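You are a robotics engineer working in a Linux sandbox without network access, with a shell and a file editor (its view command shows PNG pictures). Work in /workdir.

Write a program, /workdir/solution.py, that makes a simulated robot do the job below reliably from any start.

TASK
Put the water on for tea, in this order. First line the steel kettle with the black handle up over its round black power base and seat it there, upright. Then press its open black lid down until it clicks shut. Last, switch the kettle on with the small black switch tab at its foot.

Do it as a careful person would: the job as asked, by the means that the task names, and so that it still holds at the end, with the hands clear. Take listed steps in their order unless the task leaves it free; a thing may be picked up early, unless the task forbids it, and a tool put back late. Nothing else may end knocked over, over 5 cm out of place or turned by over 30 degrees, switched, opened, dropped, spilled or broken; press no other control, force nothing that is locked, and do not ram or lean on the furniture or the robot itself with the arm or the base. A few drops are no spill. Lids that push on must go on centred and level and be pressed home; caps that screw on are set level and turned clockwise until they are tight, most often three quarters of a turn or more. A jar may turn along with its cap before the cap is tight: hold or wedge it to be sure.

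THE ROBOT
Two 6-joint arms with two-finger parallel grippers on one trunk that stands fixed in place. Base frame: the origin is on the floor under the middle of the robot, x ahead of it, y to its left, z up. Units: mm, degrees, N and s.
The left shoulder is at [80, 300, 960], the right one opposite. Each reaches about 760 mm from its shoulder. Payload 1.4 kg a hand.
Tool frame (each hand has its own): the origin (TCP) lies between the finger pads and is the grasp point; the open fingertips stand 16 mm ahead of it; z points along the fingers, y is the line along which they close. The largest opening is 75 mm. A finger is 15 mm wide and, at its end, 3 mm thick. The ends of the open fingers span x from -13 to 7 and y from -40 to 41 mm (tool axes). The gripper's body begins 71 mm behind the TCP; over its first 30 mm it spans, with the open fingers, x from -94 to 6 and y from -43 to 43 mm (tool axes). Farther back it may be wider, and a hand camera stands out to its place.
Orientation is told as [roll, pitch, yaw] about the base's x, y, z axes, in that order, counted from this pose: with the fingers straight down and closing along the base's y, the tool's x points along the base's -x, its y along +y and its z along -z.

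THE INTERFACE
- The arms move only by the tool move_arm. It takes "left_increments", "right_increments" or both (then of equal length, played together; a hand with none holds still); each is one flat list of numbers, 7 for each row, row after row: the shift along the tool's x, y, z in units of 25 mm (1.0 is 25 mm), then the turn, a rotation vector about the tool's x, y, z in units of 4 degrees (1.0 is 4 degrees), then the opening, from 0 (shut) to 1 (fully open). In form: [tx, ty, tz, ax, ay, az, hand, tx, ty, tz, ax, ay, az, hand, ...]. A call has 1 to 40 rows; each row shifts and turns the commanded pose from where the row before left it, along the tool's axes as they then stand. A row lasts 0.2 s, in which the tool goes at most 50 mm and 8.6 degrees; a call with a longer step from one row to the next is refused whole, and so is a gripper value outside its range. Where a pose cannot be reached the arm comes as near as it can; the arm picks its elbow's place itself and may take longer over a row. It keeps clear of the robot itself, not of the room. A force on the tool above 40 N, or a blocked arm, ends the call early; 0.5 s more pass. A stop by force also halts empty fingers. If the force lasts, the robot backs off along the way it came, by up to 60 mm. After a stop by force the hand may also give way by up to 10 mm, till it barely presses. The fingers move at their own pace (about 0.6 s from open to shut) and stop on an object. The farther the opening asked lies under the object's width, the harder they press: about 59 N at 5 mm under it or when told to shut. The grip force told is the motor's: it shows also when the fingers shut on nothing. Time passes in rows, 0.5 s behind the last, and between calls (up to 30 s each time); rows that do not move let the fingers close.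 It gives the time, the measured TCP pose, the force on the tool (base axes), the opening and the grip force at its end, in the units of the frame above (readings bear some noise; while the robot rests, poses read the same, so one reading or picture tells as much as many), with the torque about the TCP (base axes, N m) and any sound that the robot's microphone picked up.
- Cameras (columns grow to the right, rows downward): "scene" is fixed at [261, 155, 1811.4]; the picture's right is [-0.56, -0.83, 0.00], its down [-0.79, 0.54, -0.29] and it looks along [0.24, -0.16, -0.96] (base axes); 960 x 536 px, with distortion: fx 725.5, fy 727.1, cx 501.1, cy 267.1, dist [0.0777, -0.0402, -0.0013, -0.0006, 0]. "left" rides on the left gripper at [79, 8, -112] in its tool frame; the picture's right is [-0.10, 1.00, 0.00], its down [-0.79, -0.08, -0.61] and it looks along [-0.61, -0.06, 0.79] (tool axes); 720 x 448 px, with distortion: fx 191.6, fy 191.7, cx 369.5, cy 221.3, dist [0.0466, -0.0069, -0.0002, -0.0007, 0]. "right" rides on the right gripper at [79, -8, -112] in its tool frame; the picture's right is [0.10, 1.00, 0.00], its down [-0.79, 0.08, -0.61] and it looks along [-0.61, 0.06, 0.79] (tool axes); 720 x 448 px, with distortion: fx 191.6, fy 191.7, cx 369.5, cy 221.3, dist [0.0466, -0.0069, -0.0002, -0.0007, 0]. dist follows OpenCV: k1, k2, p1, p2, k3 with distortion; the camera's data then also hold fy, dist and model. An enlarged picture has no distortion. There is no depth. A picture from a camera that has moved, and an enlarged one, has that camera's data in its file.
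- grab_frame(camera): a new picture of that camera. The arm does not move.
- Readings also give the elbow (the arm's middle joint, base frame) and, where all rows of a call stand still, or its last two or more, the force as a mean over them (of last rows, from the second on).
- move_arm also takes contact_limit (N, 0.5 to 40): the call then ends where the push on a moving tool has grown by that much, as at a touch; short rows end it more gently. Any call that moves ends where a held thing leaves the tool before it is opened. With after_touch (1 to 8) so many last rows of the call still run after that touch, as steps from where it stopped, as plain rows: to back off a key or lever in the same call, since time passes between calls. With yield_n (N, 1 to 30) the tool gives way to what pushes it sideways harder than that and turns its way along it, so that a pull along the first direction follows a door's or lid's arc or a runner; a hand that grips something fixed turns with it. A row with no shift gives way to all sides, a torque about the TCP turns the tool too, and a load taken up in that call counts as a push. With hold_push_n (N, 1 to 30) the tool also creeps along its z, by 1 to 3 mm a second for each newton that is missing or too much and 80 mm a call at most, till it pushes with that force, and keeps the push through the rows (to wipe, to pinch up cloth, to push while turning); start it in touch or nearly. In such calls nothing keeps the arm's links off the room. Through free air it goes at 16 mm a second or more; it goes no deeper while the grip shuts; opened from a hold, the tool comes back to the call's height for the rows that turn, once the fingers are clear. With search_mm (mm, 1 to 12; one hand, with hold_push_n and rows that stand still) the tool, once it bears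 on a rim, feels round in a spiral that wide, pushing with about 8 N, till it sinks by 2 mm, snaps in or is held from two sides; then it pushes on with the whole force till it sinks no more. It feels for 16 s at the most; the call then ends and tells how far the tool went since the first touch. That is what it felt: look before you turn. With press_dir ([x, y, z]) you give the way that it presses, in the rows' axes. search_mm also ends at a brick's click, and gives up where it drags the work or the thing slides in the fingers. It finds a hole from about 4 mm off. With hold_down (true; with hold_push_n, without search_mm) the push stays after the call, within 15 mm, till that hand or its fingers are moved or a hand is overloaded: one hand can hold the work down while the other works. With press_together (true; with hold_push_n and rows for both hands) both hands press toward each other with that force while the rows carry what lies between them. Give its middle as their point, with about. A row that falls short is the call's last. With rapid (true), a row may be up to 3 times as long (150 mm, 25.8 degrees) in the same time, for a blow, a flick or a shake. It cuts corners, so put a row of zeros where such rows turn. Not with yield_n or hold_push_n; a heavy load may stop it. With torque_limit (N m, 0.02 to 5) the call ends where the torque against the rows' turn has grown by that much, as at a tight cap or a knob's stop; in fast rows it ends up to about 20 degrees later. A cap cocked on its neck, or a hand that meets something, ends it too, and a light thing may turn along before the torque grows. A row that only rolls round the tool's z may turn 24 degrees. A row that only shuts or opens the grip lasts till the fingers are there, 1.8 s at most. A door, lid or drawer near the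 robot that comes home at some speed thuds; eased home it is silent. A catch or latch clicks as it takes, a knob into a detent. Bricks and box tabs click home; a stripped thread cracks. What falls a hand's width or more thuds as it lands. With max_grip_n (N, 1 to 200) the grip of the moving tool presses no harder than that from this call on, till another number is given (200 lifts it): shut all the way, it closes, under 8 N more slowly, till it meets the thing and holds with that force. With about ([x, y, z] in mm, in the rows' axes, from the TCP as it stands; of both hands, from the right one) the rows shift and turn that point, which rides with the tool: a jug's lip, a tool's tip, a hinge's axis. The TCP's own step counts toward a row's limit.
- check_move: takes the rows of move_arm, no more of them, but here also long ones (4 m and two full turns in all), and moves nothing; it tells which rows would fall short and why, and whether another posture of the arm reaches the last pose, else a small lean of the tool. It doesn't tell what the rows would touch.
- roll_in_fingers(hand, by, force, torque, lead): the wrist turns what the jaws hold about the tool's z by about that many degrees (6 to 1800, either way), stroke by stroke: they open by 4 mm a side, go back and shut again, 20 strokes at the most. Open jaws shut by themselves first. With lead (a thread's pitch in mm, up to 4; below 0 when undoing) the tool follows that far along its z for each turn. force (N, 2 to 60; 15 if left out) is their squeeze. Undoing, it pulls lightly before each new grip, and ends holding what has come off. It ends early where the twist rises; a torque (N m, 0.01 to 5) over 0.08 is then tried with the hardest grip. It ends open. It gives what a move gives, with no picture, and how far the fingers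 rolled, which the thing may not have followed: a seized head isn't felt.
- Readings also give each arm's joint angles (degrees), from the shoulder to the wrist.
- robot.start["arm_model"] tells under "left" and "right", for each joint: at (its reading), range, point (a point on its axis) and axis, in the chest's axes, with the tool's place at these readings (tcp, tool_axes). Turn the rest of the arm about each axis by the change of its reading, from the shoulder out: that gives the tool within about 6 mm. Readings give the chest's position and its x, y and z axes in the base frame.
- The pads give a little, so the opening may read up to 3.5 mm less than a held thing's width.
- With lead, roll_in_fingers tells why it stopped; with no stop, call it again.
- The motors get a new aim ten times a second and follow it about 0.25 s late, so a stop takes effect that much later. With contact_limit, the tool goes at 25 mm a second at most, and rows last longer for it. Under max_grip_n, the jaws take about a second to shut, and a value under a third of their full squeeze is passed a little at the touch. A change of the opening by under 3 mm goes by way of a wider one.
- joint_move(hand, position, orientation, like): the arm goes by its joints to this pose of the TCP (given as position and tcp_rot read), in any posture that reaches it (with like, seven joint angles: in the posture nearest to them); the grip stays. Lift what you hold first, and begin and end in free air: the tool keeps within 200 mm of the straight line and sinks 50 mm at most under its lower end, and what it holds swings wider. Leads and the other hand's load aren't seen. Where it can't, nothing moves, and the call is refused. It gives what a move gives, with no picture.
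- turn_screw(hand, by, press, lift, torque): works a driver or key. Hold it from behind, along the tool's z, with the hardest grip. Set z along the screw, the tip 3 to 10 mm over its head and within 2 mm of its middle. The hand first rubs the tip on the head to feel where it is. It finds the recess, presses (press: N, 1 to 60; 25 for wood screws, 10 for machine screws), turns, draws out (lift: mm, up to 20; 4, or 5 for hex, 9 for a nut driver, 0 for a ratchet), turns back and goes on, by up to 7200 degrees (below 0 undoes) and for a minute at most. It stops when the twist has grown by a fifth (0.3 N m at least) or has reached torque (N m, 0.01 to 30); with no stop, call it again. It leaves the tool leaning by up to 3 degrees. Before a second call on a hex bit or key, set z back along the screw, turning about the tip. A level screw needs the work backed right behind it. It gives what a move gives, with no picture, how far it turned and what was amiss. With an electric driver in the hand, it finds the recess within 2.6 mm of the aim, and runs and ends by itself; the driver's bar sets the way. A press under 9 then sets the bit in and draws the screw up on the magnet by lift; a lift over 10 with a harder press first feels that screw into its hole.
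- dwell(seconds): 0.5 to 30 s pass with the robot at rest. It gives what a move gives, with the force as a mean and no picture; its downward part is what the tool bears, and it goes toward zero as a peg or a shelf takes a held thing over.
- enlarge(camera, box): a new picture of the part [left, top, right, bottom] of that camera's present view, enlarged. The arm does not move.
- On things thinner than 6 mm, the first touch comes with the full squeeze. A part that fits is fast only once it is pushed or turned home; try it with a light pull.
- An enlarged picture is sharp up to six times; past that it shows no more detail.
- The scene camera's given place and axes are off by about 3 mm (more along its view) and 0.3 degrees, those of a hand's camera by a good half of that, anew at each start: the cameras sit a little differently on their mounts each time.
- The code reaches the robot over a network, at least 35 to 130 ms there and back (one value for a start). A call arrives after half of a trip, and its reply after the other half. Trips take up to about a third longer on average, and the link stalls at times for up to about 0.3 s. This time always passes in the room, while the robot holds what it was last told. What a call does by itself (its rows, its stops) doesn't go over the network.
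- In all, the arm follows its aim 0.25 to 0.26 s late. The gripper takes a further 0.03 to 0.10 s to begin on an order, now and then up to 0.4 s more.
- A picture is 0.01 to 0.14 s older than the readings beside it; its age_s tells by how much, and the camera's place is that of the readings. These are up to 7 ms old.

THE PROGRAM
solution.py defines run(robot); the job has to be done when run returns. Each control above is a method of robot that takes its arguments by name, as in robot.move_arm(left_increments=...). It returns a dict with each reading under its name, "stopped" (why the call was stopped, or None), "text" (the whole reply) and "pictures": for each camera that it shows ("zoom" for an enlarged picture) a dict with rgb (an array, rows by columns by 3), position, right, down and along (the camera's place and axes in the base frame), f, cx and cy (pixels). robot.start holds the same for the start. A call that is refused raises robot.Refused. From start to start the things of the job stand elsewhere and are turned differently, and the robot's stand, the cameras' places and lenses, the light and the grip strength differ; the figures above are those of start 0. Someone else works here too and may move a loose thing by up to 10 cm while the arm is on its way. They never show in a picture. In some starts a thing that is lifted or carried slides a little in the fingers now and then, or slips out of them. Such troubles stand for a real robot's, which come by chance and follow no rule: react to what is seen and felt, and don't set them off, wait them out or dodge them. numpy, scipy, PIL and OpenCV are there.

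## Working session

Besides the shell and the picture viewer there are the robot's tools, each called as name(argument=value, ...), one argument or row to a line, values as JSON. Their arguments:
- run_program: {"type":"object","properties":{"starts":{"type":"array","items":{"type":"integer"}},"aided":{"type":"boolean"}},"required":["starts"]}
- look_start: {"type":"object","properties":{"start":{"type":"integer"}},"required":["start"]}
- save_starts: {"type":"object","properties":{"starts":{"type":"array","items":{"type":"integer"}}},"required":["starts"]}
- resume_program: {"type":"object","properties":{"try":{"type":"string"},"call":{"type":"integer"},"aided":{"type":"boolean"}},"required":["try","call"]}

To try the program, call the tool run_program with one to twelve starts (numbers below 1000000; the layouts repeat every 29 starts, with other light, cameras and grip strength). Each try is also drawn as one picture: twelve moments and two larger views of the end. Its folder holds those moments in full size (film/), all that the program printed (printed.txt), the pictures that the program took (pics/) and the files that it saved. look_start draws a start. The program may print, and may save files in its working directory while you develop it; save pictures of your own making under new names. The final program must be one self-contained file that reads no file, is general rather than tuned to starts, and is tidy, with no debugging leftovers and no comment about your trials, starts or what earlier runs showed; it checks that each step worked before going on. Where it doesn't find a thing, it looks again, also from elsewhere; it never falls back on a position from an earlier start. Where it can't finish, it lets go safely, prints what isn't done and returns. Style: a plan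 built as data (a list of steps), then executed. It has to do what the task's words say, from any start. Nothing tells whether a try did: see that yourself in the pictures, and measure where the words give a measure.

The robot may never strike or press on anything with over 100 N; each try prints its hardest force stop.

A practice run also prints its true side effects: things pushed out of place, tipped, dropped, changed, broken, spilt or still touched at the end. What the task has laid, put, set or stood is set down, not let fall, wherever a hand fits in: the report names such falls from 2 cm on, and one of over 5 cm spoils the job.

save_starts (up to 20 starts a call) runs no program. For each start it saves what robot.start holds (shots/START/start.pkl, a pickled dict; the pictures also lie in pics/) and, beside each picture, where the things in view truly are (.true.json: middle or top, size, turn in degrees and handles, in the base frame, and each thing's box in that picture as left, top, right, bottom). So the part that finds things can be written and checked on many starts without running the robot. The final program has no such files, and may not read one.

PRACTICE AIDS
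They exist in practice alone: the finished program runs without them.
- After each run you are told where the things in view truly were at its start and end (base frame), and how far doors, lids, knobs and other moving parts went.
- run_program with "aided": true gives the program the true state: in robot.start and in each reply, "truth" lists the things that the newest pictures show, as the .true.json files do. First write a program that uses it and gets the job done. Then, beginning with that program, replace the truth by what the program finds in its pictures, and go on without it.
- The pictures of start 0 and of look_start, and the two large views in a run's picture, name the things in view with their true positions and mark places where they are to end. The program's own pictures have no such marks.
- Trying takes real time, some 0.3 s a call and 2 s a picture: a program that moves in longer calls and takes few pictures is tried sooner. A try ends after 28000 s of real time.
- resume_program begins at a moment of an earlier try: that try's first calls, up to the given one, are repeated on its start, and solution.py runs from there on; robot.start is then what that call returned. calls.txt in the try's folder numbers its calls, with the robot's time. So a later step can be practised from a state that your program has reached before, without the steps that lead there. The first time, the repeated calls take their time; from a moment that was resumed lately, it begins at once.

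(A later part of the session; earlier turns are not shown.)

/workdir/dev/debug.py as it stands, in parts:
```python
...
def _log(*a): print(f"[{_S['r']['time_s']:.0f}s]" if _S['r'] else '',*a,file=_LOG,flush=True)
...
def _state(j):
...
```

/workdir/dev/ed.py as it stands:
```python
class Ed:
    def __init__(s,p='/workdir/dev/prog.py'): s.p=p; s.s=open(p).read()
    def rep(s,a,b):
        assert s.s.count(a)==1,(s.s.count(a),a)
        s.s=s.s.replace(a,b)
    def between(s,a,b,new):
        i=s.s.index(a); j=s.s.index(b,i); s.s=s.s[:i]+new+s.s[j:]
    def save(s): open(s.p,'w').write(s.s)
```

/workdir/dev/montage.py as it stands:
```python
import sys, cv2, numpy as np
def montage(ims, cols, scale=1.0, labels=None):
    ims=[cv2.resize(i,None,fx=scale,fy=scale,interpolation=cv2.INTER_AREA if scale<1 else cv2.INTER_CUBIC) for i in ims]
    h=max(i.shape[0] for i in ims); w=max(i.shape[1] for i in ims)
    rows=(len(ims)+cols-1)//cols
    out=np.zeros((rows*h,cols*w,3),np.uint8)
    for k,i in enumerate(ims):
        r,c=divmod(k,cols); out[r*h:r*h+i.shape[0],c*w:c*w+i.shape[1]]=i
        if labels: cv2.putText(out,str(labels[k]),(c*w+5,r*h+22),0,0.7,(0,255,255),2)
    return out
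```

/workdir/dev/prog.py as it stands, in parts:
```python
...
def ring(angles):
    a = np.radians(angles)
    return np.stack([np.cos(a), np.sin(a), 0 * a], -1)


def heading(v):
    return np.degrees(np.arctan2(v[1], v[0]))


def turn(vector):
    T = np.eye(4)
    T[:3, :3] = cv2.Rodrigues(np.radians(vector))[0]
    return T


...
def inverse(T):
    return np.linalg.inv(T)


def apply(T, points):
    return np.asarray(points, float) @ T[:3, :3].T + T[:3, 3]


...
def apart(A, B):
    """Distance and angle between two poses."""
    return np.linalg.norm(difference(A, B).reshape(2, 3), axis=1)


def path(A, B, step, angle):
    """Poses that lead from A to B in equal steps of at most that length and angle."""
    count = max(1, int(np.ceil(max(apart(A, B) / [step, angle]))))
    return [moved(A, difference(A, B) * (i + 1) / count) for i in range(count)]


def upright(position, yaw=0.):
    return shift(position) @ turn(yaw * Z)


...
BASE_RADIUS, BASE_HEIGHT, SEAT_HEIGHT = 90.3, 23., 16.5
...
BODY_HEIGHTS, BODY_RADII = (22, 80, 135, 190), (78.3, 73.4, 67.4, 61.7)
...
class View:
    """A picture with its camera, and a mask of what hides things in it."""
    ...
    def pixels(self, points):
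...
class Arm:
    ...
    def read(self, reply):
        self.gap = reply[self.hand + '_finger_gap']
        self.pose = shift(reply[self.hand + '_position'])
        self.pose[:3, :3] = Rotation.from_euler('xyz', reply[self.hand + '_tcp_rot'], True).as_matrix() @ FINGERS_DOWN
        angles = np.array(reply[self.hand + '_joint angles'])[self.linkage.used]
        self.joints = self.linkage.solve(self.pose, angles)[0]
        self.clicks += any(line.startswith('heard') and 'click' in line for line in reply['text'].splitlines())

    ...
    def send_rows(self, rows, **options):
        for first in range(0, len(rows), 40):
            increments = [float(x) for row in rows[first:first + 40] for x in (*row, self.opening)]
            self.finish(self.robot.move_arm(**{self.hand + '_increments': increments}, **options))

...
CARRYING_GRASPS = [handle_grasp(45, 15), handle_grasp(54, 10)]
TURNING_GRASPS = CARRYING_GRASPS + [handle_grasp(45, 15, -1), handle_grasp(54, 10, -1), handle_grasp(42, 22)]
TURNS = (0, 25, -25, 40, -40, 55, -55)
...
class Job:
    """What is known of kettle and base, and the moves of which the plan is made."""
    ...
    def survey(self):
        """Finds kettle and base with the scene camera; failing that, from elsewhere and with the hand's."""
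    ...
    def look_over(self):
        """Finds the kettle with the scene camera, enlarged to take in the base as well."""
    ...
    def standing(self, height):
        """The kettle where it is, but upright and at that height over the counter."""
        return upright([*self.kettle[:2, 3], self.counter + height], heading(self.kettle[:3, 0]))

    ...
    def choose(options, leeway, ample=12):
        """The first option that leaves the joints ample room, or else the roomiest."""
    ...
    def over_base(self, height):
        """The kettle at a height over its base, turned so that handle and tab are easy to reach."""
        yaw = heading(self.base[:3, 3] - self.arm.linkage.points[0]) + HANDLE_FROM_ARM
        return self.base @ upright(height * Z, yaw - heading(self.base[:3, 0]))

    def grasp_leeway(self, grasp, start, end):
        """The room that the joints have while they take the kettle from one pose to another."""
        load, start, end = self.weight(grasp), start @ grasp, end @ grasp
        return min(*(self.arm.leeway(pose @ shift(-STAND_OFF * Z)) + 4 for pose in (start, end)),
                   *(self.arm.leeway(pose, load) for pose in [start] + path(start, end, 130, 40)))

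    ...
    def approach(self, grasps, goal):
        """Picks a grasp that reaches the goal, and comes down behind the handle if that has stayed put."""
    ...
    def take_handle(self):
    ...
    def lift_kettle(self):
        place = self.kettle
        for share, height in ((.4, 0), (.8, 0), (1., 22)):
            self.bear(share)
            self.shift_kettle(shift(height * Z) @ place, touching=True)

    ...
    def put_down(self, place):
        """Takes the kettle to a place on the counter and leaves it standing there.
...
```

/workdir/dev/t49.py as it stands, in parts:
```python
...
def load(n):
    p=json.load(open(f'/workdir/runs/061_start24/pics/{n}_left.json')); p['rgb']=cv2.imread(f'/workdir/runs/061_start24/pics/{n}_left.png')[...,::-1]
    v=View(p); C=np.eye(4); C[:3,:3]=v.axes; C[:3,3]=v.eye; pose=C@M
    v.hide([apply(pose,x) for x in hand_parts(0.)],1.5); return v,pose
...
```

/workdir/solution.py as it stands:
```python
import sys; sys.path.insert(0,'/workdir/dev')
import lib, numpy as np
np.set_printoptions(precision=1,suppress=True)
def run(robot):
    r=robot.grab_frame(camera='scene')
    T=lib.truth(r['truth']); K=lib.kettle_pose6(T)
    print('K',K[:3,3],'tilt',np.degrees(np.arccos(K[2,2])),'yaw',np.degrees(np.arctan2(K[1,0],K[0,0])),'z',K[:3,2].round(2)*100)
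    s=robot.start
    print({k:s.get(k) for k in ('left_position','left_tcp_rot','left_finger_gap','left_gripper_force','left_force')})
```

resume_program(
  try="068_start82",
  call=174,
  aided=true,
)

```text
start 82: the program ran to its end; ended at 237 s after 1 calls; force stops 0; side effects: kettle is still touched; picture: runs/071_start82/film.png
truly, at the start (base frame, mm): kettle middle [595.0, 11.0, 858.0], turned -164.0 degrees; kettle base top [769.0, 191.0, 777.0], turned 42.0 degrees; kettle lid middle [574.0, 5.0, 1016.0], turned to 81.8 degrees (shut 0.0, open 82.0); kettle switch middle [545.0, 97.0, 782.0], turned to 0.0 degrees (shut 0.0, open 14.0); gym card middle [683.0, -146.0, 761.0], turned -130.0 degrees; library card middle [736.0, -199.0, 761.0], turned -135.0 degrees; kettle base middle [769.0, 191.0, 771.0], turned 132.0 degrees
truly, at the end (base frame, mm): kettle middle [682.0, 128.0, 947.0], turned -152.0 degrees; kettle lid middle [675.0, 117.0, 1106.0], turned to 81.8 degrees (shut 0.0, open 82.0); kettle switch middle [610.0, 202.0, 876.0], turned to 0.0 degrees (shut 0.0, open 14.0); kettle base middle [769.0, 191.0, 771.0], turned 132.0 degrees; card shredder middle [905.0, -85.0, 860.0], turned -45.0 degrees; gym card middle [683.0, -146.0, 761.0], turned -130.0 degrees; card shredder power button middle [893.0, -182.0, 930.0], slid to -0.0 (shut 0.0, open 2.0); library card middle [736.0, -199.0, 761.0], turned -135.0 degrees; card shredder plug middle [1052.0, 62.0, 890.0], turned -45.0 degrees; card shredder cord middle [999.0, 1.0, 813.0]
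truly, parts that move: kettle lid turns from 0 (shut) to 82 (open) degrees: 81.8 at the start, 81.8 to 81.9 on the way, 81.8 at the end; kettle switch turns from 0 (shut) to 14 (open) degrees: 0 at the start, 0 to 0 on the way, 0 at the end; card shredder power button slides from 0 (shut) to 2 (open) mm: -0 at the start, -0 to -0 on the way, -0 at the end
K [702.6 143.6 847.2] tilt 4.2457626114021645 yaw -151.84208691638545 z [  7.  -0. 100.]
{'left_position': [631.7, 107.1, 1046.5], 'left_tcp_rot': [-77.4, -6.7, 67.0], 'left_finger_gap': 24.6, 'left_gripper_force': 52.6, 'left_force': [-6.5, 0.8, -10.6]}
```

resume_program(
  try="068_start82",
  call=198,
  aided=true,
)

```text
start 82: the program ran to its end; ended at 258 s after 1 calls; force stops 0; side effects: kettle is still touched; picture: runs/072_start82/film.png
truly, at the start (base frame, mm): kettle middle [595.0, 11.0, 858.0], turned -164.0 degrees; kettle base top [769.0, 191.0, 777.0], turned 42.0 degrees; kettle lid middle [574.0, 5.0, 1016.0], turned to 81.8 degrees (shut 0.0, open 82.0); kettle switch middle [545.0, 97.0, 782.0], turned to 0.0 degrees (shut 0.0, open 14.0); gym card middle [683.0, -146.0, 761.0], turned -130.0 degrees; library card middle [736.0, -199.0, 761.0], turned -135.0 degrees; kettle base middle [769.0, 191.0, 771.0], turned 132.0 degrees
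truly, at the end (base frame, mm): kettle middle [506.0, 46.0, 860.0], turned -148.0 degrees; kettle base top [769.0, 191.0, 777.0], turned 42.0 degrees; kettle lid middle [480.0, 27.0, 1017.0], turned to 81.9 degrees (shut 0.0, open 82.0); kettle switch middle [438.0, 119.0, 784.0], turned to 0.0 degrees (shut 0.0, open 14.0); gym card middle [683.0, -146.0, 761.0], turned -130.0 degrees; library card middle [736.0, -199.0, 761.0], turned -135.0 degrees; kettle base middle [769.0, 191.0, 771.0], turned 132.0 degrees
truly, parts that move: kettle lid turns from 0 (shut) to 82 (open) degrees: 81.8 at the start, 79.2 to 81.9 on the way, 81.9 at the end; kettle switch turns from 0 (shut) to 14 (open) degrees: 0 at the start, 0 to 0 on the way, 0 at the end; card shredder power button slides from 0 (shut) to 2 (open) mm: -0 at the start, -0 to -0 on the way, -0 at the end
K [537.9  66.9 764.8] tilt 4.051285065031814 yaw -148.19446962723967 z [ -5.  -5. 100.]
{'left_position': [447.6, 12.0, 944.1], 'left_tcp_rot': [-79.5, -10.8, 71.7], 'left_finger_gap': 24.5, 'left_gripper_force': 9.7, 'left_force': [1.1, 0.9, -2.0]}
```

```bash
cd /workdir; cp dev/prog.py solution.py; cat > dev/t70.py <<'E'
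import sys,glob,pickle,cv2,numpy as np,json,os
sys.path.insert(0,'dev')
from prog import *
from montage import montage
L=pickle.load(open('dev/layouts.pkl','rb'))
ims=[];lab=[]
for lay in range(29):
    fs=[f for f in sorted(glob.glob('runs/06[678]_start*')) if int(f.split('start')[1])%29==lay] or [f for f in sorted(glob.glob('runs/0[45]*_start*')) if int(f.split('start')[1])%29==lay]
    d=fs[0]
    f=sorted(glob.glob(d+'/pics/*_scene.png'))[1]
    j=json.load(open(f[:-4]+'.json')); j['rgb']=cv2.imread(f)[...,::-1]
    v=View(j)
    k,yaw,b=L[lay]
    xs,ys=np.meshgrid(np.arange(950,300,-2.5),np.arange(400,-300,-2.5),indexing='ij')
    P=np.stack([xs,ys,0*xs+760],-1)
    im=cv2.remap(cv2.imread(f),v.pixels(P).astype(np.float32),None,cv2.INTER_LINEAR)
    im=np.clip(im*1.3,0,255).astype(np.uint8)
    px=lambda p:(int((400-p[1])/2.5),int((950-p[0])/2.5))
    cv2.circle(im,px(k),31,(0,0,255),1);cv2.circle(im,px(b),36,(0,255,0),1)
    cv2.line(im,px(k),px(k+130*ring(yaw)[:2]),(0,0,255),1)
    ims.append(im);lab.append(lay)
cv2.imwrite('view/tops.png',montage(ims,6,1.,lab))
E
python3 dev/t70.py
```

```text
(no output)
```

View /workdir/view/tops.png

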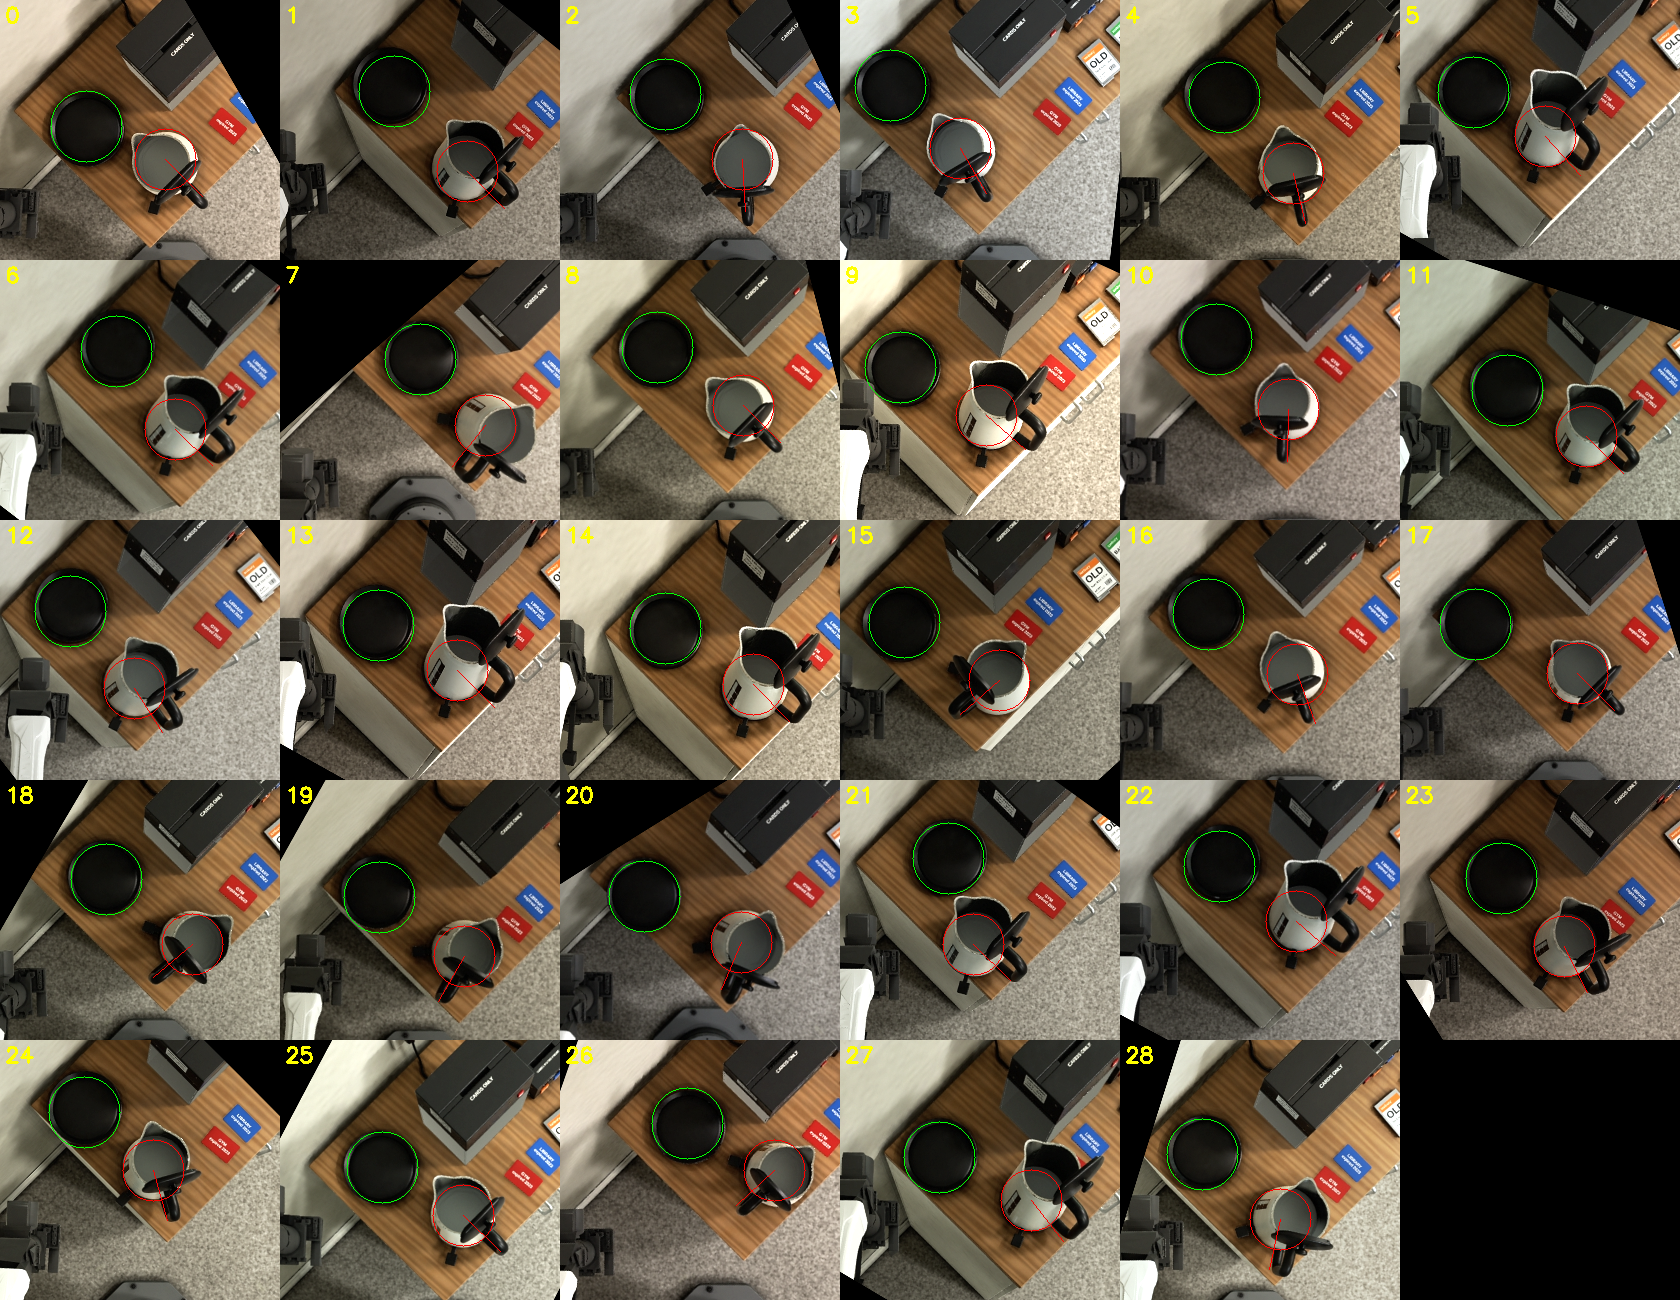

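```bash
cd /workdir; python3 - <<'E'
import sys; sys.path.insert(0,'dev')
from ed import Ed
e=Ed()
e.rep("TURNS = (0, 25, -25, 40, -40, 55, -55)","TURNS = (25, -25, 40, -40, 55, -55)")
e.rep("        self.free_place = None  # where it last stood on the counter, clear of the base\n",
      "        self.first_place = None  # where it first stood; there the counter is known to bear it\n")
e.rep("""        if self.free_place is None:
            self.look_over()
            self.counter = self.kettle[2, 3]
            self.survey()
            self.free_place = self.standing(0.)
""","""        if self.first_place is None:
            self.look_over()
            self.counter = self.kettle[2, 3]
            self.survey()
            self.first_place = self.standing(0.)[:3, 3]
""")
e.rep('''        """Where no firm grasp reaches all the way to the base, first turns the kettle on the spot."""
        seat = self.over_base(SEAT_HEIGHT)
        angle = self.choose(TURNS, lambda option: max(
            self.grasp_leeway(grasp, self.kettle @ turn(option * Z), seat) for grasp in CARRYING_GRASPS), 5)
        if angle:
            turned = self.kettle @ turn(angle * Z)
            self.approach(TURNING_GRASPS, turned)
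            self.take_handle()
            self.lift_kettle()
            self.put_down(upright(self.free_place[:3, 3], heading(turned[:3, 0])))
            self.survey()
''','''        """Where no firm grasp reaches all the way to the base, first turns the kettle at its own place."""
        seat = self.over_base(SEAT_HEIGHT)
        turned = [upright(self.first_place, heading(self.kettle[:3, 0]) + angle) for angle in TURNS]
        handy = self.choose([self.kettle] + turned, lambda option: max(
            self.grasp_leeway(grasp, option, seat) for grasp in CARRYING_GRASPS), 5)
        if handy is not self.kettle:
            self.approach(TURNING_GRASPS, handy)
            self.take_handle()
            self.lift_kettle()
            self.put_down(handy)
            self.survey()
''')
e.rep("            self.kettle = self.free_place = self.standing(0.)\n","            self.kettle = self.standing(0.)\n")
e.rep("""        way = upright(self.free_place[:3, 3], heading(self.base[:3, 3] - self.free_place[:3, 3]))
        room = apart(self.free_place, self.base)[0] - BASE_RADIUS - BODY_RADII[0] - 30
        spot = np.clip(apply(inverse(way), below[:3, 3]), [0, -35, 0], [max(room, 0), 35, 0])
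""","""        way = upright(self.first_place, heading(self.base[:3, 3] - self.first_place))
        room = apart(way, self.base)[0] - BASE_RADIUS - BODY_RADII[0] - 30
        spot = np.clip(apply(inverse(way), below[:3, 3]), [0, -25, 0], [max(room, 0), 15, 0])
""")
e.rep("(10 if firm else 20)","(10 if firm else 15)")
e.save()
E
grep -n "free_place" dev/*.py | grep -v final_v | head; cat > dev/exp4.py <<'E'

# experiment: loosen the grip in each of the first two carries, to practise repeated recovery
_X=dict(n=0,weak=False,plan=None,armed=False)
_sk=Job.shift_kettle
def _k(j,goal,touching=False):
    if _X['plan'] is None:
        g=np.random.default_rng(int(abs(j.robot.start['left_position'][0]*1000+j.robot.start['right_position'][1]*770)))
        _X['plan']=[(int(g.integers(1,8)),float(g.choice([1,3,5.7]))) for _ in range(2)]; _log('will loosen at',_X['plan'])
    if _X['weak']:
        _X['weak']=False; j.arm.send_rows([np.zeros(6)],max_grip_n=200); _log('grip back',j.arm.gap)
    by=sys._getframe(1).f_code.co_name
    if by=='lift_kettle': _X['n']=0; _X['armed']=True
    if by=='carry_kettle' and _X['plan'] and _X['armed']:
        _X['n']+=1
        if _X['n']==_X['plan'][0][0]:
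            _X['weak']=True; _X['armed']=False
            with suppress(Stopped): j.arm.send_rows([np.zeros(6)],max_grip_n=_X['plan'].pop(0)[1])
            _log('LOOSENED',j.arm.gap,_state(j))
    return _sk(j,goal,touching)
Job.shift_kettle=_k
E
cat dev/prog.py dev/debug.py dev/exp4.py > solution.py; python3 -c "import ast;ast.parse(open('solution.py').read())"; cat dev/sm.py
```

```text
dev/exp4.py:16:    j.counter=762.; j.free_place=upright([*home[:2,3],j.counter],heading(home[:3,0])); j.base=upright([*j.base[:2,3],j.counter])
dev/prog_v5.py:635:        self.picked_from = self.free_place = None  # where it was last picked up, and last stood on the counter
dev/prog_v5.py:728:        if self.free_place is None:
dev/prog_v5.py:732:            self.free_place = self.standing(0.)
dev/prog_v5.py:916:            self.free_place = self.standing(0.)
dev/prog_v5.py:1144:        way = upright(self.free_place[:3, 3], heading(self.base[:3, 3] - self.free_place[:3, 3]))
dev/prog_v5.py:1145:        room = apart(self.free_place, self.base)[0] - BASE_RADIUS - BODY_RADII[0] - 30
dev/prog_v6.py:635:        self.free_place = None  # where it last stood on the counter, clear of the base
dev/prog_v6.py:728:        if self.free_place is None:
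dev/prog_v6.py:732:            self.free_place = self.standing(0.)
import sys,glob,re,numpy as np
# sm.py run : one line for each start
for f in sorted(glob.glob(f'/workdir/runs/{sys.argv[1]}*/log.txt')):
    L=open(f).read().split('\n'); K=[(int(a),float(b)) for l in L for a,b in re.findall(r'K(\d+)/(\S+)',l)]
    W=[l for l in L if ' watch ' in l]; H=[float(m.group(1)) for l in W for m in [re.search(r'true h (\S+)',l) or re.search(r'est h (\S+)',l)] if m]
    seat=[re.sub(r' +',' ',re.sub(r'.*is_seated (\w+).*?\| (true h \S+ tilt \S+ off \[.*?\])?.*(est h .*?\]).*',r'\1 \2 \3',l)) for l in L if 'is_seated' in l]
    g=[re.search(r'grasp (\S+)',l).group(1) for l in L if 'grasp [' in l]
    sl=[np.array(m.group(1).split(),float) for l in W for m in [re.search(r'slid \[(.*?)\]',l)] if m]
    print(f.split('/')[-2],'grasp',*g,'watches',len(W),'maxh',max(H or [0]),'slid',np.abs(sl).max() if sl else '-','minK',min(k for k,_ in K),min(s for _,s in K),'clicks',sum('click' in l for l in L),'stops',sum('stopped' in l and 'reply' in l for l in L),'refused',sum('REFUSED' in l for l in L),'trouble',sum('TROUBLE' in l for l in L),'|',' ; '.join(seat),L[-2])
```

run_program(
  starts=[82,24,2,3,10,19,28,12,17,26,5,15],
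  aided=true,
)

```text
start 82: the program ran to its end; ended at 272 s after 257 calls; force stops 0; side effects: none; picture: runs/073_start82/film.png
truly, at the start (base frame, mm): kettle middle [595.0, 11.0, 858.0], turned -164.0 degrees; kettle base top [769.0, 191.0, 777.0], turned 42.0 degrees; kettle lid middle [574.0, 5.0, 1016.0], turned to 81.8 degrees (shut 0.0, open 82.0); kettle switch middle [545.0, 97.0, 782.0], turned to 0.0 degrees (shut 0.0, open 14.0); gym card middle [683.0, -146.0, 761.0], turned -130.0 degrees; library card middle [736.0, -199.0, 761.0], turned -135.0 degrees; kettle base middle [769.0, 191.0, 771.0], turned 132.0 degrees
truly, at the end (base frame, mm): kettle middle [742.0, 171.0, 874.0], turned -144.0 degrees; kettle lid middle [765.0, 187.0, 975.0], turned to -0.0 degrees (shut 0.0, open 82.0); kettle switch middle [667.0, 235.0, 789.0], turned to 14.0 degrees (shut 0.0, open 14.0); kettle base middle [769.0, 191.0, 771.0], turned 132.0 degrees
truly, parts that move: kettle lid turns from 0 (shut) to 82 (open) degrees: 81.8 at the start, -0 to 82 on the way, -0 at the end; kettle switch turns from 0 (shut) to 14 (open) degrees: 0 at the start, 0 to 14 on the way, 14 at the end; card shredder power button slides from 0 (shut) to 2 (open) mm: -0 at the start, -0 to -0 on the way, -0 at the end
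While trying to seat the kettle on its base: stopped (left hand): the held thing left the tool; the commanded pose is now the measured one.
While trying to seat the kettle on its base: the hand does not see the kettle where it was.
The kettle is on its base, shut and switched on.

start 24: the program ran to its end; ended at 273 s after 268 calls; force stops 0; side effects: none; picture: runs/073_start24/film.png
truly, at the start (base frame, mm): kettle middle [595.0, 11.0, 858.0], turned -164.0 degrees; kettle base top [769.0, 191.0, 777.0], turned 42.0 degrees; kettle lid middle [574.0, 5.0, 1016.0], turned to 81.8 degrees (shut 0.0, open 82.0); kettle switch middle [545.0, 97.0, 782.0], turned to 0.0 degrees (shut 0.0, open 14.0); gym card middle [683.0, -146.0, 761.0], turned -130.0 degrees; library card middle [736.0, -199.0, 761.0], turned -135.0 degrees; kettle base middle [769.0, 191.0, 771.0], turned 132.0 degrees
truly, at the end (base frame, mm): kettle middle [744.0, 171.0, 874.0], turned -143.0 degrees; kettle lid middle [767.0, 187.0, 975.0], turned to -0.0 degrees (shut 0.0, open 82.0); kettle switch middle [668.0, 233.0, 789.0], turned to 14.0 degrees (shut 0.0, open 14.0); kettle base middle [769.0, 191.0, 771.0], turned 132.0 degrees
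truly, parts that move: kettle lid turns from 0 (shut) to 82 (open) degrees: 81.8 at the start, -0 to 82 on the way, -0 at the end; kettle switch turns from 0 (shut) to 14 (open) degrees: 0 at the start, 0 to 14 on the way, 14 at the end; card shredder power button slides from 0 (shut) to 2 (open) mm: -0 at the start, -0 to -0 on the way, -0 at the end
While trying to seat the kettle on its base: the kettle has slid in the fingers.
While trying to seat the kettle on its base: the kettle has slid in the fingers.
The kettle is on its base, shut and switched on.

start 2: the program ran to its end; ended at 1517 s after 380 calls; force stops 0; side effects: none; picture: runs/073_start2/film.png
truly, at the start (base frame, mm): kettle middle [516.0, -70.0, 858.0], turned -176.0 degrees; kettle base top [709.0, 127.0, 777.0], turned -25.0 degrees; kettle lid middle [494.0, -72.0, 1016.0], turned to 81.8 degrees (shut 0.0, open 82.0); kettle switch middle [485.0, 25.0, 782.0], turned to 0.0 degrees (shut 0.0, open 14.0); gym card middle [676.0, -208.0, 761.0], turned -130.0 degrees; library card middle [729.0, -261.0, 761.0], turned -135.0 degrees; kettle base middle [709.0, 127.0, 771.0], turned 65.0 degrees; old drive middle [799.0, -389.0, 765.0], turned -50.0 degrees; card shredder power button middle [822.0, -252.0, 930.0], slid to -0.0 (shut 0.0, open 2.0)
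truly, at the end (base frame, mm): kettle middle [609.0, 23.0, 869.0], turned 165.0 degrees; kettle base top [709.0, 127.0, 777.0], turned -25.0 degrees; kettle lid middle [615.0, -3.0, 970.0], turned to -0.0 degrees (shut 0.0, open 82.0); kettle switch middle [623.0, 135.0, 815.0], turned to -0.0 degrees (shut 0.0, open 14.0); gym card middle [676.0, -208.0, 761.0], turned -130.0 degrees; library card middle [729.0, -261.0, 761.0], turned -135.0 degrees
truly, parts that move: kettle lid turns from 0 (shut) to 82 (open) degrees: 81.8 at the start, -0 to 81.9 on the way, -0 at the end; kettle switch turns from 0 (shut) to 14 (open) degrees: 0 at the start, 0 to 0 on the way, -0 at the end; card shredder power button slides from 0 (shut) to 2 (open) mm: -0 at the start, -0 to -0 on the way, -0 at the end
While trying to seat the kettle on its base: stopped (left hand): the held thing left the tool; the commanded pose is now the measured one.
While trying to seat the kettle on its base: the base was not found.
While trying to seat the kettle on its base: the base was not found.
While trying to seat the kettle on its base: the base was not found.
While trying to seat the kettle on its base: the kettle was not found.
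While trying to seat the kettle on its base: the kettle was not found.
While trying to seat the kettle on its base: the base was not found.
While trying to seat the kettle on its base: the kettle was not found.
While trying to seat the kettle on its base: the base was not found.
While trying to seat the kettle on its base: the kettle was not found.
Not done: seat the kettle on its base; press the lid shut; switch the kettle on; take the hand clear.

start 3: the program ran to its end; ended at 367 s after 339 calls; force stops 0; side effects: none; picture: runs/073_start3/film.png
truly, at the start (base frame, mm): kettle middle [550.0, 77.0, 858.0], turned -149.0 degrees; kettle base top [733.0, 267.0, 777.0], turned -125.0 degrees; kettle lid middle [532.0, 66.0, 1016.0], turned to 81.8 degrees (shut 0.0, open 82.0); kettle switch middle [480.0, 148.0, 782.0], turned to 0.0 degrees (shut 0.0, open 14.0); gym card middle [665.0, -127.0, 761.0], turned -130.0 degrees; kettle base middle [733.0, 267.0, 771.0], turned -35.0 degrees; library card middle [718.0, -180.0, 761.0], turned -135.0 degrees; old drive middle [799.0, -247.0, 765.0], turned -50.0 degrees
truly, at the end (base frame, mm): kettle middle [710.0, 244.0, 874.0], turned -137.0 degrees; kettle lid middle [731.0, 262.0, 975.0], turned to -0.0 degrees (shut 0.0, open 82.0); kettle switch middle [628.0, 297.0, 789.0], turned to 14.0 degrees (shut 0.0, open 14.0); kettle base middle [733.0, 267.0, 771.0], turned -35.0 degrees
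truly, parts that move: kettle lid turns from 0 (shut) to 82 (open) degrees: 81.8 at the start, -0 to 82 on the way, -0 at the end; kettle switch turns from 0 (shut) to 14 (open) degrees: 0 at the start, 0 to 14 on the way, 14 at the end; card shredder power button slides from 0 (shut) to 2 (open) mm: -0 at the start, -0 to -0 on the way, -0 at the end
While trying to seat the kettle on its base: the kettle has slid in the fingers.
While trying to seat the kettle on its base: the kettle has slid in the fingers.
While trying to seat the kettle on its base: the hand does not see the kettle where it was.
The kettle is on its base, shut and switched on.

start 10: the program ran to its end; ended at 232 s after 258 calls; force stops 0; side effects: none; picture: runs/073_start10/film.png
truly, at the start (base frame, mm): kettle middle [541.0, -17.0, 858.0], turned 178.0 degrees; kettle base top [747.0, 161.0, 777.0], turned 68.0 degrees; kettle lid middle [519.0, -16.0, 1016.0], turned to 81.8 degrees (shut 0.0, open 82.0); kettle switch middle [520.0, 81.0, 782.0], turned to 0.0 degrees (shut 0.0, open 14.0); gym card middle [682.0, -132.0, 761.0], turned -130.0 degrees; library card middle [735.0, -185.0, 761.0], turned -135.0 degrees; kettle base middle [747.0, 161.0, 771.0], turned 158.0 degrees; old drive middle [799.0, -318.0, 765.0], turned -50.0 degrees; card shredder power button middle [822.0, -182.0, 930.0], slid to -0.0 (shut 0.0, open 2.0)
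truly, at the end (base frame, mm): kettle middle [722.0, 144.0, 874.0], turned -145.0 degrees; kettle lid middle [745.0, 160.0, 975.0], turned to -0.0 degrees (shut 0.0, open 82.0); kettle switch middle [648.0, 209.0, 789.0], turned to 14.0 degrees (shut 0.0, open 14.0); kettle base middle [747.0, 161.0, 771.0], turned 158.0 degrees; card shredder middle [834.0, -85.0, 860.0], turned -45.0 degrees
truly, parts that move: kettle lid turns from 0 (shut) to 82 (open) degrees: 81.8 at the start, -0 to 82 on the way, -0 at the end; kettle switch turns from 0 (shut) to 14 (open) degrees: 0 at the start, 0 to 14 on the way, 14 at the end; card shredder power button slides from 0 (shut) to 2 (open) mm: -0 at the start, -0 to -0 on the way, -0 at the end
While trying to seat the kettle on its base: the hand does not see the kettle where it was.
While trying to seat the kettle on its base: the hand does not see the kettle where it was.
The kettle is on its base, shut and switched on.

start 19: the program ran to its end; ended at 366 s after 319 calls; force stops 0; side effects: none; picture: runs/073_start19/film.png
truly, at the start (base frame, mm): kettle middle [484.0, -41.0, 858.0], turned 149.0 degrees; kettle base top [660.0, 155.0, 777.0], turned 63.0 degrees; kettle lid middle [465.0, -31.0, 1016.0], turned to 81.8 degrees (shut 0.0, open 82.0); kettle switch middle [513.0, 54.0, 782.0], turned to 0.0 degrees (shut 0.0, open 14.0); gym card middle [581.0, -185.0, 761.0], turned -130.0 degrees; library card middle [634.0, -238.0, 761.0], turned -135.0 degrees; kettle base middle [660.0, 155.0, 771.0], turned 153.0 degrees; old drive middle [764.0, -354.0, 765.0], turned -50.0 degrees; card shredder power button middle [787.0, -217.0, 930.0], slid to -0.0 (shut 0.0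, open 2.0); card shredder middle [799.0, -120.0, 860.0], turned -45.0 degrees
truly, at the end (base frame, mm): kettle middle [634.0, 138.0, 874.0], turned -148.0 degrees; kettle base top [660.0, 155.0, 777.0], turned 63.0 degrees; kettle lid middle [658.0, 153.0, 975.0], turned to -0.0 degrees (shut 0.0, open 82.0); kettle switch middle [563.0, 207.0, 789.0], turned to 14.0 degrees (shut 0.0, open 14.0); kettle base middle [660.0, 155.0, 771.0], turned 153.0 degrees; gym card middle [581.0, -185.0, 761.0], turned -130.0 degrees; library card middle [634.0, -238.0, 761.0], turned -135.0 degrees; old drive middle [764.0, -354.0, 765.0], turned -50.0 degrees
truly, parts that move: kettle lid turns from 0 (shut) to 82 (open) degrees: 81.8 at the start, -0 to 82 on the way, -0 at the end; kettle switch turns from 0 (shut) to 14 (open) degrees: 0 at the start, 0 to 14 on the way, 14 at the end; card shredder power button slides from 0 (shut) to 2 (open) mm: -0 at the start, -0 to -0 on the way, -0 at the end
While trying to seat the kettle on its base: stopped (left hand): the held thing left the tool; the commanded pose is now the measured one.
While trying to seat the kettle on its base: stopped (left hand): the held thing left the tool; the commanded pose is now the measured one.
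The kettle is on its base, shut and switched on.

start 28: the program ran to its end; ended at 1022 s after 257 calls; force stops 0; side effects: kettle tipped; kettle on the floor; spilled 248 ml or g; kettle was dropped, not set down; something was spilt; picture: runs/073_start28/film.png
truly, at the start (base frame, mm): kettle middle [471.0, 5.0, 858.0], turned 167.0 degrees; kettle base top [665.0, 195.0, 777.0], turned -151.0 degrees; kettle lid middle [449.0, 9.0, 1016.0], turned to 81.8 degrees (shut 0.0, open 82.0); kettle switch middle [469.0, 105.0, 782.0], turned to 0.0 degrees (shut 0.0, open 14.0); gym card middle [587.0, -120.0, 761.0], turned -130.0 degrees; library card middle [640.0, -173.0, 761.0], turned -135.0 degrees; kettle base middle [665.0, 195.0, 771.0], turned -61.0 degrees; old drive middle [764.0, -283.0, 765.0], turned -50.0 degrees; card shredder power button middle [787.0, -146.0, 930.0], slid to -0.0 (shut 0.0, open 2.0)
truly, at the end (base frame, mm): kettle middle [308.0, -284.0, 75.0], turned -73.0 degrees; kettle base top [665.0, 195.0, 777.0], turned -151.0 degrees; kettle lid middle [206.0, -272.0, 55.0], turned to -0.0 degrees (shut 0.0, open 82.0); library card middle [640.0, -173.0, 761.0], turned -135.0 degrees; gym card middle [587.0, -120.0, 761.0], turned -130.0 degrees
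truly, parts that move: kettle lid turns from 0 (shut) to 82 (open) degrees: 81.8 at the start, -0 to 81.9 on the way, -0 at the end; kettle switch turns from 0 (shut) to 14 (open) degrees: 0 at the start, 0 to 14 on the way, 14 at the end; card shredder power button slides from 0 (shut) to 2 (open) mm: -0 at the start, -0 to -0 on the way, -0 at the end
While trying to seat the kettle on its base: the kettle has slid in the fingers.
While trying to seat the kettle on its base: the kettle is out of reach.
While trying to seat the kettle on its base: the kettle is out of reach.
While trying to seat the kettle on its base: the kettle is out of reach.
While trying to seat the kettle on its base: the kettle is out of reach.
While trying to seat the kettle on its base: the kettle was not found.
While trying to seat the kettle on its base: the base was not found.
While trying to seat the kettle on its base: the base was not found.
While trying to seat the kettle on its base: the kettle was not found.
While trying to seat the kettle on its base: the base was not found.
Not done: seat the kettle on its base; press the lid shut; switch the kettle on; take the hand clear.

start 12: the program ran to its end; ended at 408 s after 376 calls; force stops 0; side effects: none; picture: runs/073_start12/film.png
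truly, at the start (base frame, mm): kettle middle [507.0, 47.0, 858.0], turned -147.0 degrees; kettle base top [726.0, 223.0, 777.0], turned 121.0 degrees; kettle lid middle [489.0, 34.0, 1016.0], turned to 81.8 degrees (shut 0.0, open 82.0); kettle switch middle [434.0, 114.0, 782.0], turned to 0.0 degrees (shut 0.0, open 14.0); gym card middle [669.0, -132.0, 761.0], turned -130.0 degrees; kettle base middle [726.0, 223.0, 771.0], turned -149.0 degrees; library card middle [722.0, -185.0, 761.0], turned -135.0 degrees; old drive middle [799.0, -247.0, 765.0], turned -50.0 degrees
truly, at the end (base frame, mm): kettle middle [702.0, 205.0, 874.0], turned -141.0 degrees; kettle lid middle [724.0, 222.0, 975.0], turned to -0.0 degrees (shut 0.0, open 82.0); kettle switch middle [623.0, 264.0, 789.0], turned to 14.0 degrees (shut 0.0, open 14.0); kettle base middle [726.0, 223.0, 771.0], turned -149.0 degrees; card shredder middle [834.0, -14.0, 860.0], turned -45.0 degrees
truly, parts that move: kettle lid turns from 0 (shut) to 82 (open) degrees: 81.8 at the start, -0 to 82 on the way, -0 at the end; kettle switch turns from 0 (shut) to 14 (open) degrees: 0 at the start, 0 to 14 on the way, 14 at the end; card shredder power button slides from 0 (shut) to 2 (open) mm: -0 at the start, -0 to -0 on the way, -0 at the end
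While trying to seat the kettle on its base: the kettle has slid in the fingers.
While trying to seat the kettle on its base: the hand does not see the kettle where it was.
While trying to seat the kettle on its base: the kettle has slid in the fingers.
The kettle is on its base, shut and switched on.

start 17: the program ran to its end; ended at 362 s after 273 calls; force stops 0; side effects: none; picture: runs/073_start17/film.png
truly, at the start (base frame, mm): kettle middle [546.0, -67.0, 858.0], turned -135.0 degrees; kettle base top [690.0, 211.0, 777.0], turned 40.0 degrees; kettle lid middle [531.0, -83.0, 1016.0], turned to 81.8 degrees (shut 0.0, open 82.0); kettle switch middle [461.0, -16.0, 782.0], turned to 0.0 degrees (shut 0.0, open 14.0); gym card middle [664.0, -197.0, 761.0], turned -130.0 degrees; kettle base middle [690.0, 211.0, 771.0], turned 130.0 degrees; library card middle [717.0, -250.0, 761.0], turned -135.0 degrees; old drive middle [799.0, -318.0, 765.0], turned -50.0 degrees; card shredder power button middle [822.0, -182.0, 930.0], slid to -0.0 (shut 0.0, open 2.0)
truly, at the end (base frame, mm): kettle middle [665.0, 191.0, 874.0], turned -142.0 degrees; kettle lid middle [688.0, 208.0, 975.0], turned to -0.0 degrees (shut 0.0, open 82.0); kettle switch middle [588.0, 251.0, 789.0], turned to 14.0 degrees (shut 0.0, open 14.0); kettle base middle [690.0, 211.0, 771.0], turned 130.0 degrees; gym card middle [664.0, -197.0, 761.0], turned -130.0 degrees; library card middle [717.0, -250.0, 761.0], turned -135.0 degrees
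truly, parts that move: kettle lid turns from 0 (shut) to 82 (open) degrees: 81.8 at the start, -0 to 82 on the way, -0 at the end; kettle switch turns from 0 (shut) to 14 (open) degrees: 0 at the start, 0 to 14 on the way, 14 at the end; card shredder power button slides from 0 (shut) to 2 (open) mm: -0 at the start, -0 to -0 on the way, -0 at the end; drive dock erase button slides from 0 (shut) to 2 (open) mm: -0 at the start, -0 to -0 on the way, -0 at the end
While trying to seat the kettle on its base: the kettle has slid in the fingers.
While trying to seat the kettle on its base: the kettle has slid in the fingers.
The kettle is on its base, shut and switched on.

start 26: the program ran to its end; ended at 626 s after 476 calls; force stops 1, the hardest at 40 N; side effects: none; picture: runs/073_start26/film.png
truly, at the start (base frame, mm): kettle middle [596.0, -109.0, 858.0], turned 133.0 degrees; kettle base top [735.0, 88.0, 777.0], turned -67.0 degrees; kettle lid middle [581.0, -93.0, 1016.0], turned to 81.8 degrees (shut 0.0, open 82.0); kettle switch middle [651.0, -26.0, 782.0], turned to 0.0 degrees (shut 0.0, open 14.0); gym card middle [709.0, -242.0, 761.0], turned -130.0 degrees; library card middle [762.0, -295.0, 761.0], turned -135.0 degrees; kettle base middle [735.0, 88.0, 771.0], turned 23.0 degrees
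truly, at the end (base frame, mm): kettle middle [711.0, 75.0, 874.0], turned -151.0 degrees; kettle lid middle [735.0, 88.0, 975.0], turned to -0.0 degrees (shut 0.0, open 82.0); kettle switch middle [644.0, 147.0, 789.0], turned to 14.0 degrees (shut 0.0, open 14.0); kettle base middle [736.0, 87.0, 771.0], turned 24.0 degrees; gym card middle [709.0, -242.0, 761.0], turned -130.0 degrees; card shredder middle [870.0, -120.0, 860.0], turned -45.0 degrees
truly, parts that move: kettle lid turns from 0 (shut) to 82 (open) degrees: 81.8 at the start, -0 to 82 on the way, -0 at the end; kettle switch turns from 0 (shut) to 14 (open) degrees: 0 at the start, 0 to 14 on the way, 14 at the end; card shredder power button slides from 0 (shut) to 2 (open) mm: -0 at the start, -0 to -0 on the way, -0 at the end; drive dock erase button slides from 0 (shut) to 2 (open) mm: -0 at the start, -0 to -0 on the way, -0 at the end
While trying to seat the kettle on its base: the kettle has slid in the fingers.
While trying to seat the kettle on its base: the hand does not see the kettle where it was.
While trying to seat the kettle on its base: the kettle has slid in the fingers.
The kettle is on its base, shut and switched on.

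start 5: the program ran to its end; ended at 237 s after 285 calls; force stops 0; side effects: none; picture: runs/073_start5/film.png
truly, at the start (base frame, mm): kettle middle [587.0, 16.0, 858.0], turned -138.0 degrees; kettle base top [720.0, 215.0, 777.0], turned -139.0 degrees; kettle lid middle [571.0, 1.0, 1016.0], turned to 81.8 degrees (shut 0.0, open 82.0); kettle switch middle [504.0, 72.0, 782.0], turned to 0.0 degrees (shut 0.0, open 14.0); kettle base middle [720.0, 215.0, 771.0], turned -49.0 degrees; gym card middle [701.0, -112.0, 761.0], turned -130.0 degrees; library card middle [754.0, -165.0, 761.0], turned -135.0 degrees
truly, at the end (base frame, mm): kettle middle [699.0, 193.0, 874.0], turned -142.0 degrees; kettle lid middle [722.0, 210.0, 975.0], turned to -0.0 degrees (shut 0.0, open 82.0); kettle switch middle [622.0, 254.0, 789.0], turned to 14.0 degrees (shut 0.0, open 14.0); kettle base middle [724.0, 212.0, 771.0], turned -39.0 degrees
truly, parts that move: kettle lid turns from 0 (shut) to 82 (open) degrees: 81.8 at the start, -0 to 82 on the way, -0 at the end; kettle switch turns from 0 (shut) to 14 (open) degrees: 0 at the start, 0 to 14 on the way, 14 at the end; card shredder power button slides from 0 (shut) to 2 (open) mm: -0 at the start, -0 to -0 on the way, -0 at the end
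While trying to seat the kettle on its base: the kettle has slid in the fingers.
While trying to seat the kettle on its base: the kettle has slid in the fingers.
The kettle is on its base, shut and switched on.

start 15: the program ran to its end; ended at 625 s after 576 calls; force stops 0; side effects: none; picture: runs/073_start15/film.png
truly, at the start (base frame, mm): kettle middle [517.0, 24.0, 858.0], turned 131.0 degrees; kettle base top [683.0, 240.0, 777.0], turned -122.0 degrees; kettle lid middle [502.0, 40.0, 1016.0], turned to 81.8 degrees (shut 0.0, open 82.0); kettle switch middle [574.0, 105.0, 782.0], turned to 0.0 degrees (shut 0.0, open 14.0); kettle base middle [683.0, 240.0, 771.0], turned -32.0 degrees; gym card middle [677.0, -65.0, 761.0], turned -130.0 degrees; library card middle [730.0, -118.0, 761.0], turned -135.0 degrees; old drive middle [799.0, -247.0, 765.0], turned -50.0 degrees
truly, at the end (base frame, mm): kettle middle [658.0, 217.0, 874.0], turned -140.0 degrees; kettle base top [683.0, 240.0, 777.0], turned -122.0 degrees; kettle lid middle [679.0, 235.0, 975.0], turned to -0.0 degrees (shut 0.0, open 82.0); kettle switch middle [578.0, 275.0, 789.0], turned to 14.0 degrees (shut 0.0, open 14.0); kettle base middle [683.0, 240.0, 771.0], turned -32.0 degrees
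truly, parts that move: kettle lid turns from 0 (shut) to 82 (open) degrees: 81.8 at the start, -0 to 82 on the way, -0 at the end; kettle switch turns from 0 (shut) to 14 (open) degrees: 0 at the start, 0 to 14 on the way, 14 at the end; card shredder power button slides from 0 (shut) to 2 (open) mm: -0 at the start, -0 to -0 on the way, -0 at the end
While trying to seat the kettle on its base: the kettle has slid in the fingers.
While trying to seat the kettle on its base: the hand does not see the kettle where it was.
While trying to seat the kettle on its base: the kettle has slid in the fingers.
While trying to seat the kettle on its base: stopped in row 5 (left hand): the held thing left the tool; the commanded pose is now the measured one.
While trying to seat the kettle on its base: the hand does not see the kettle where it was.
The kettle is on its base, shut and switched on.
```

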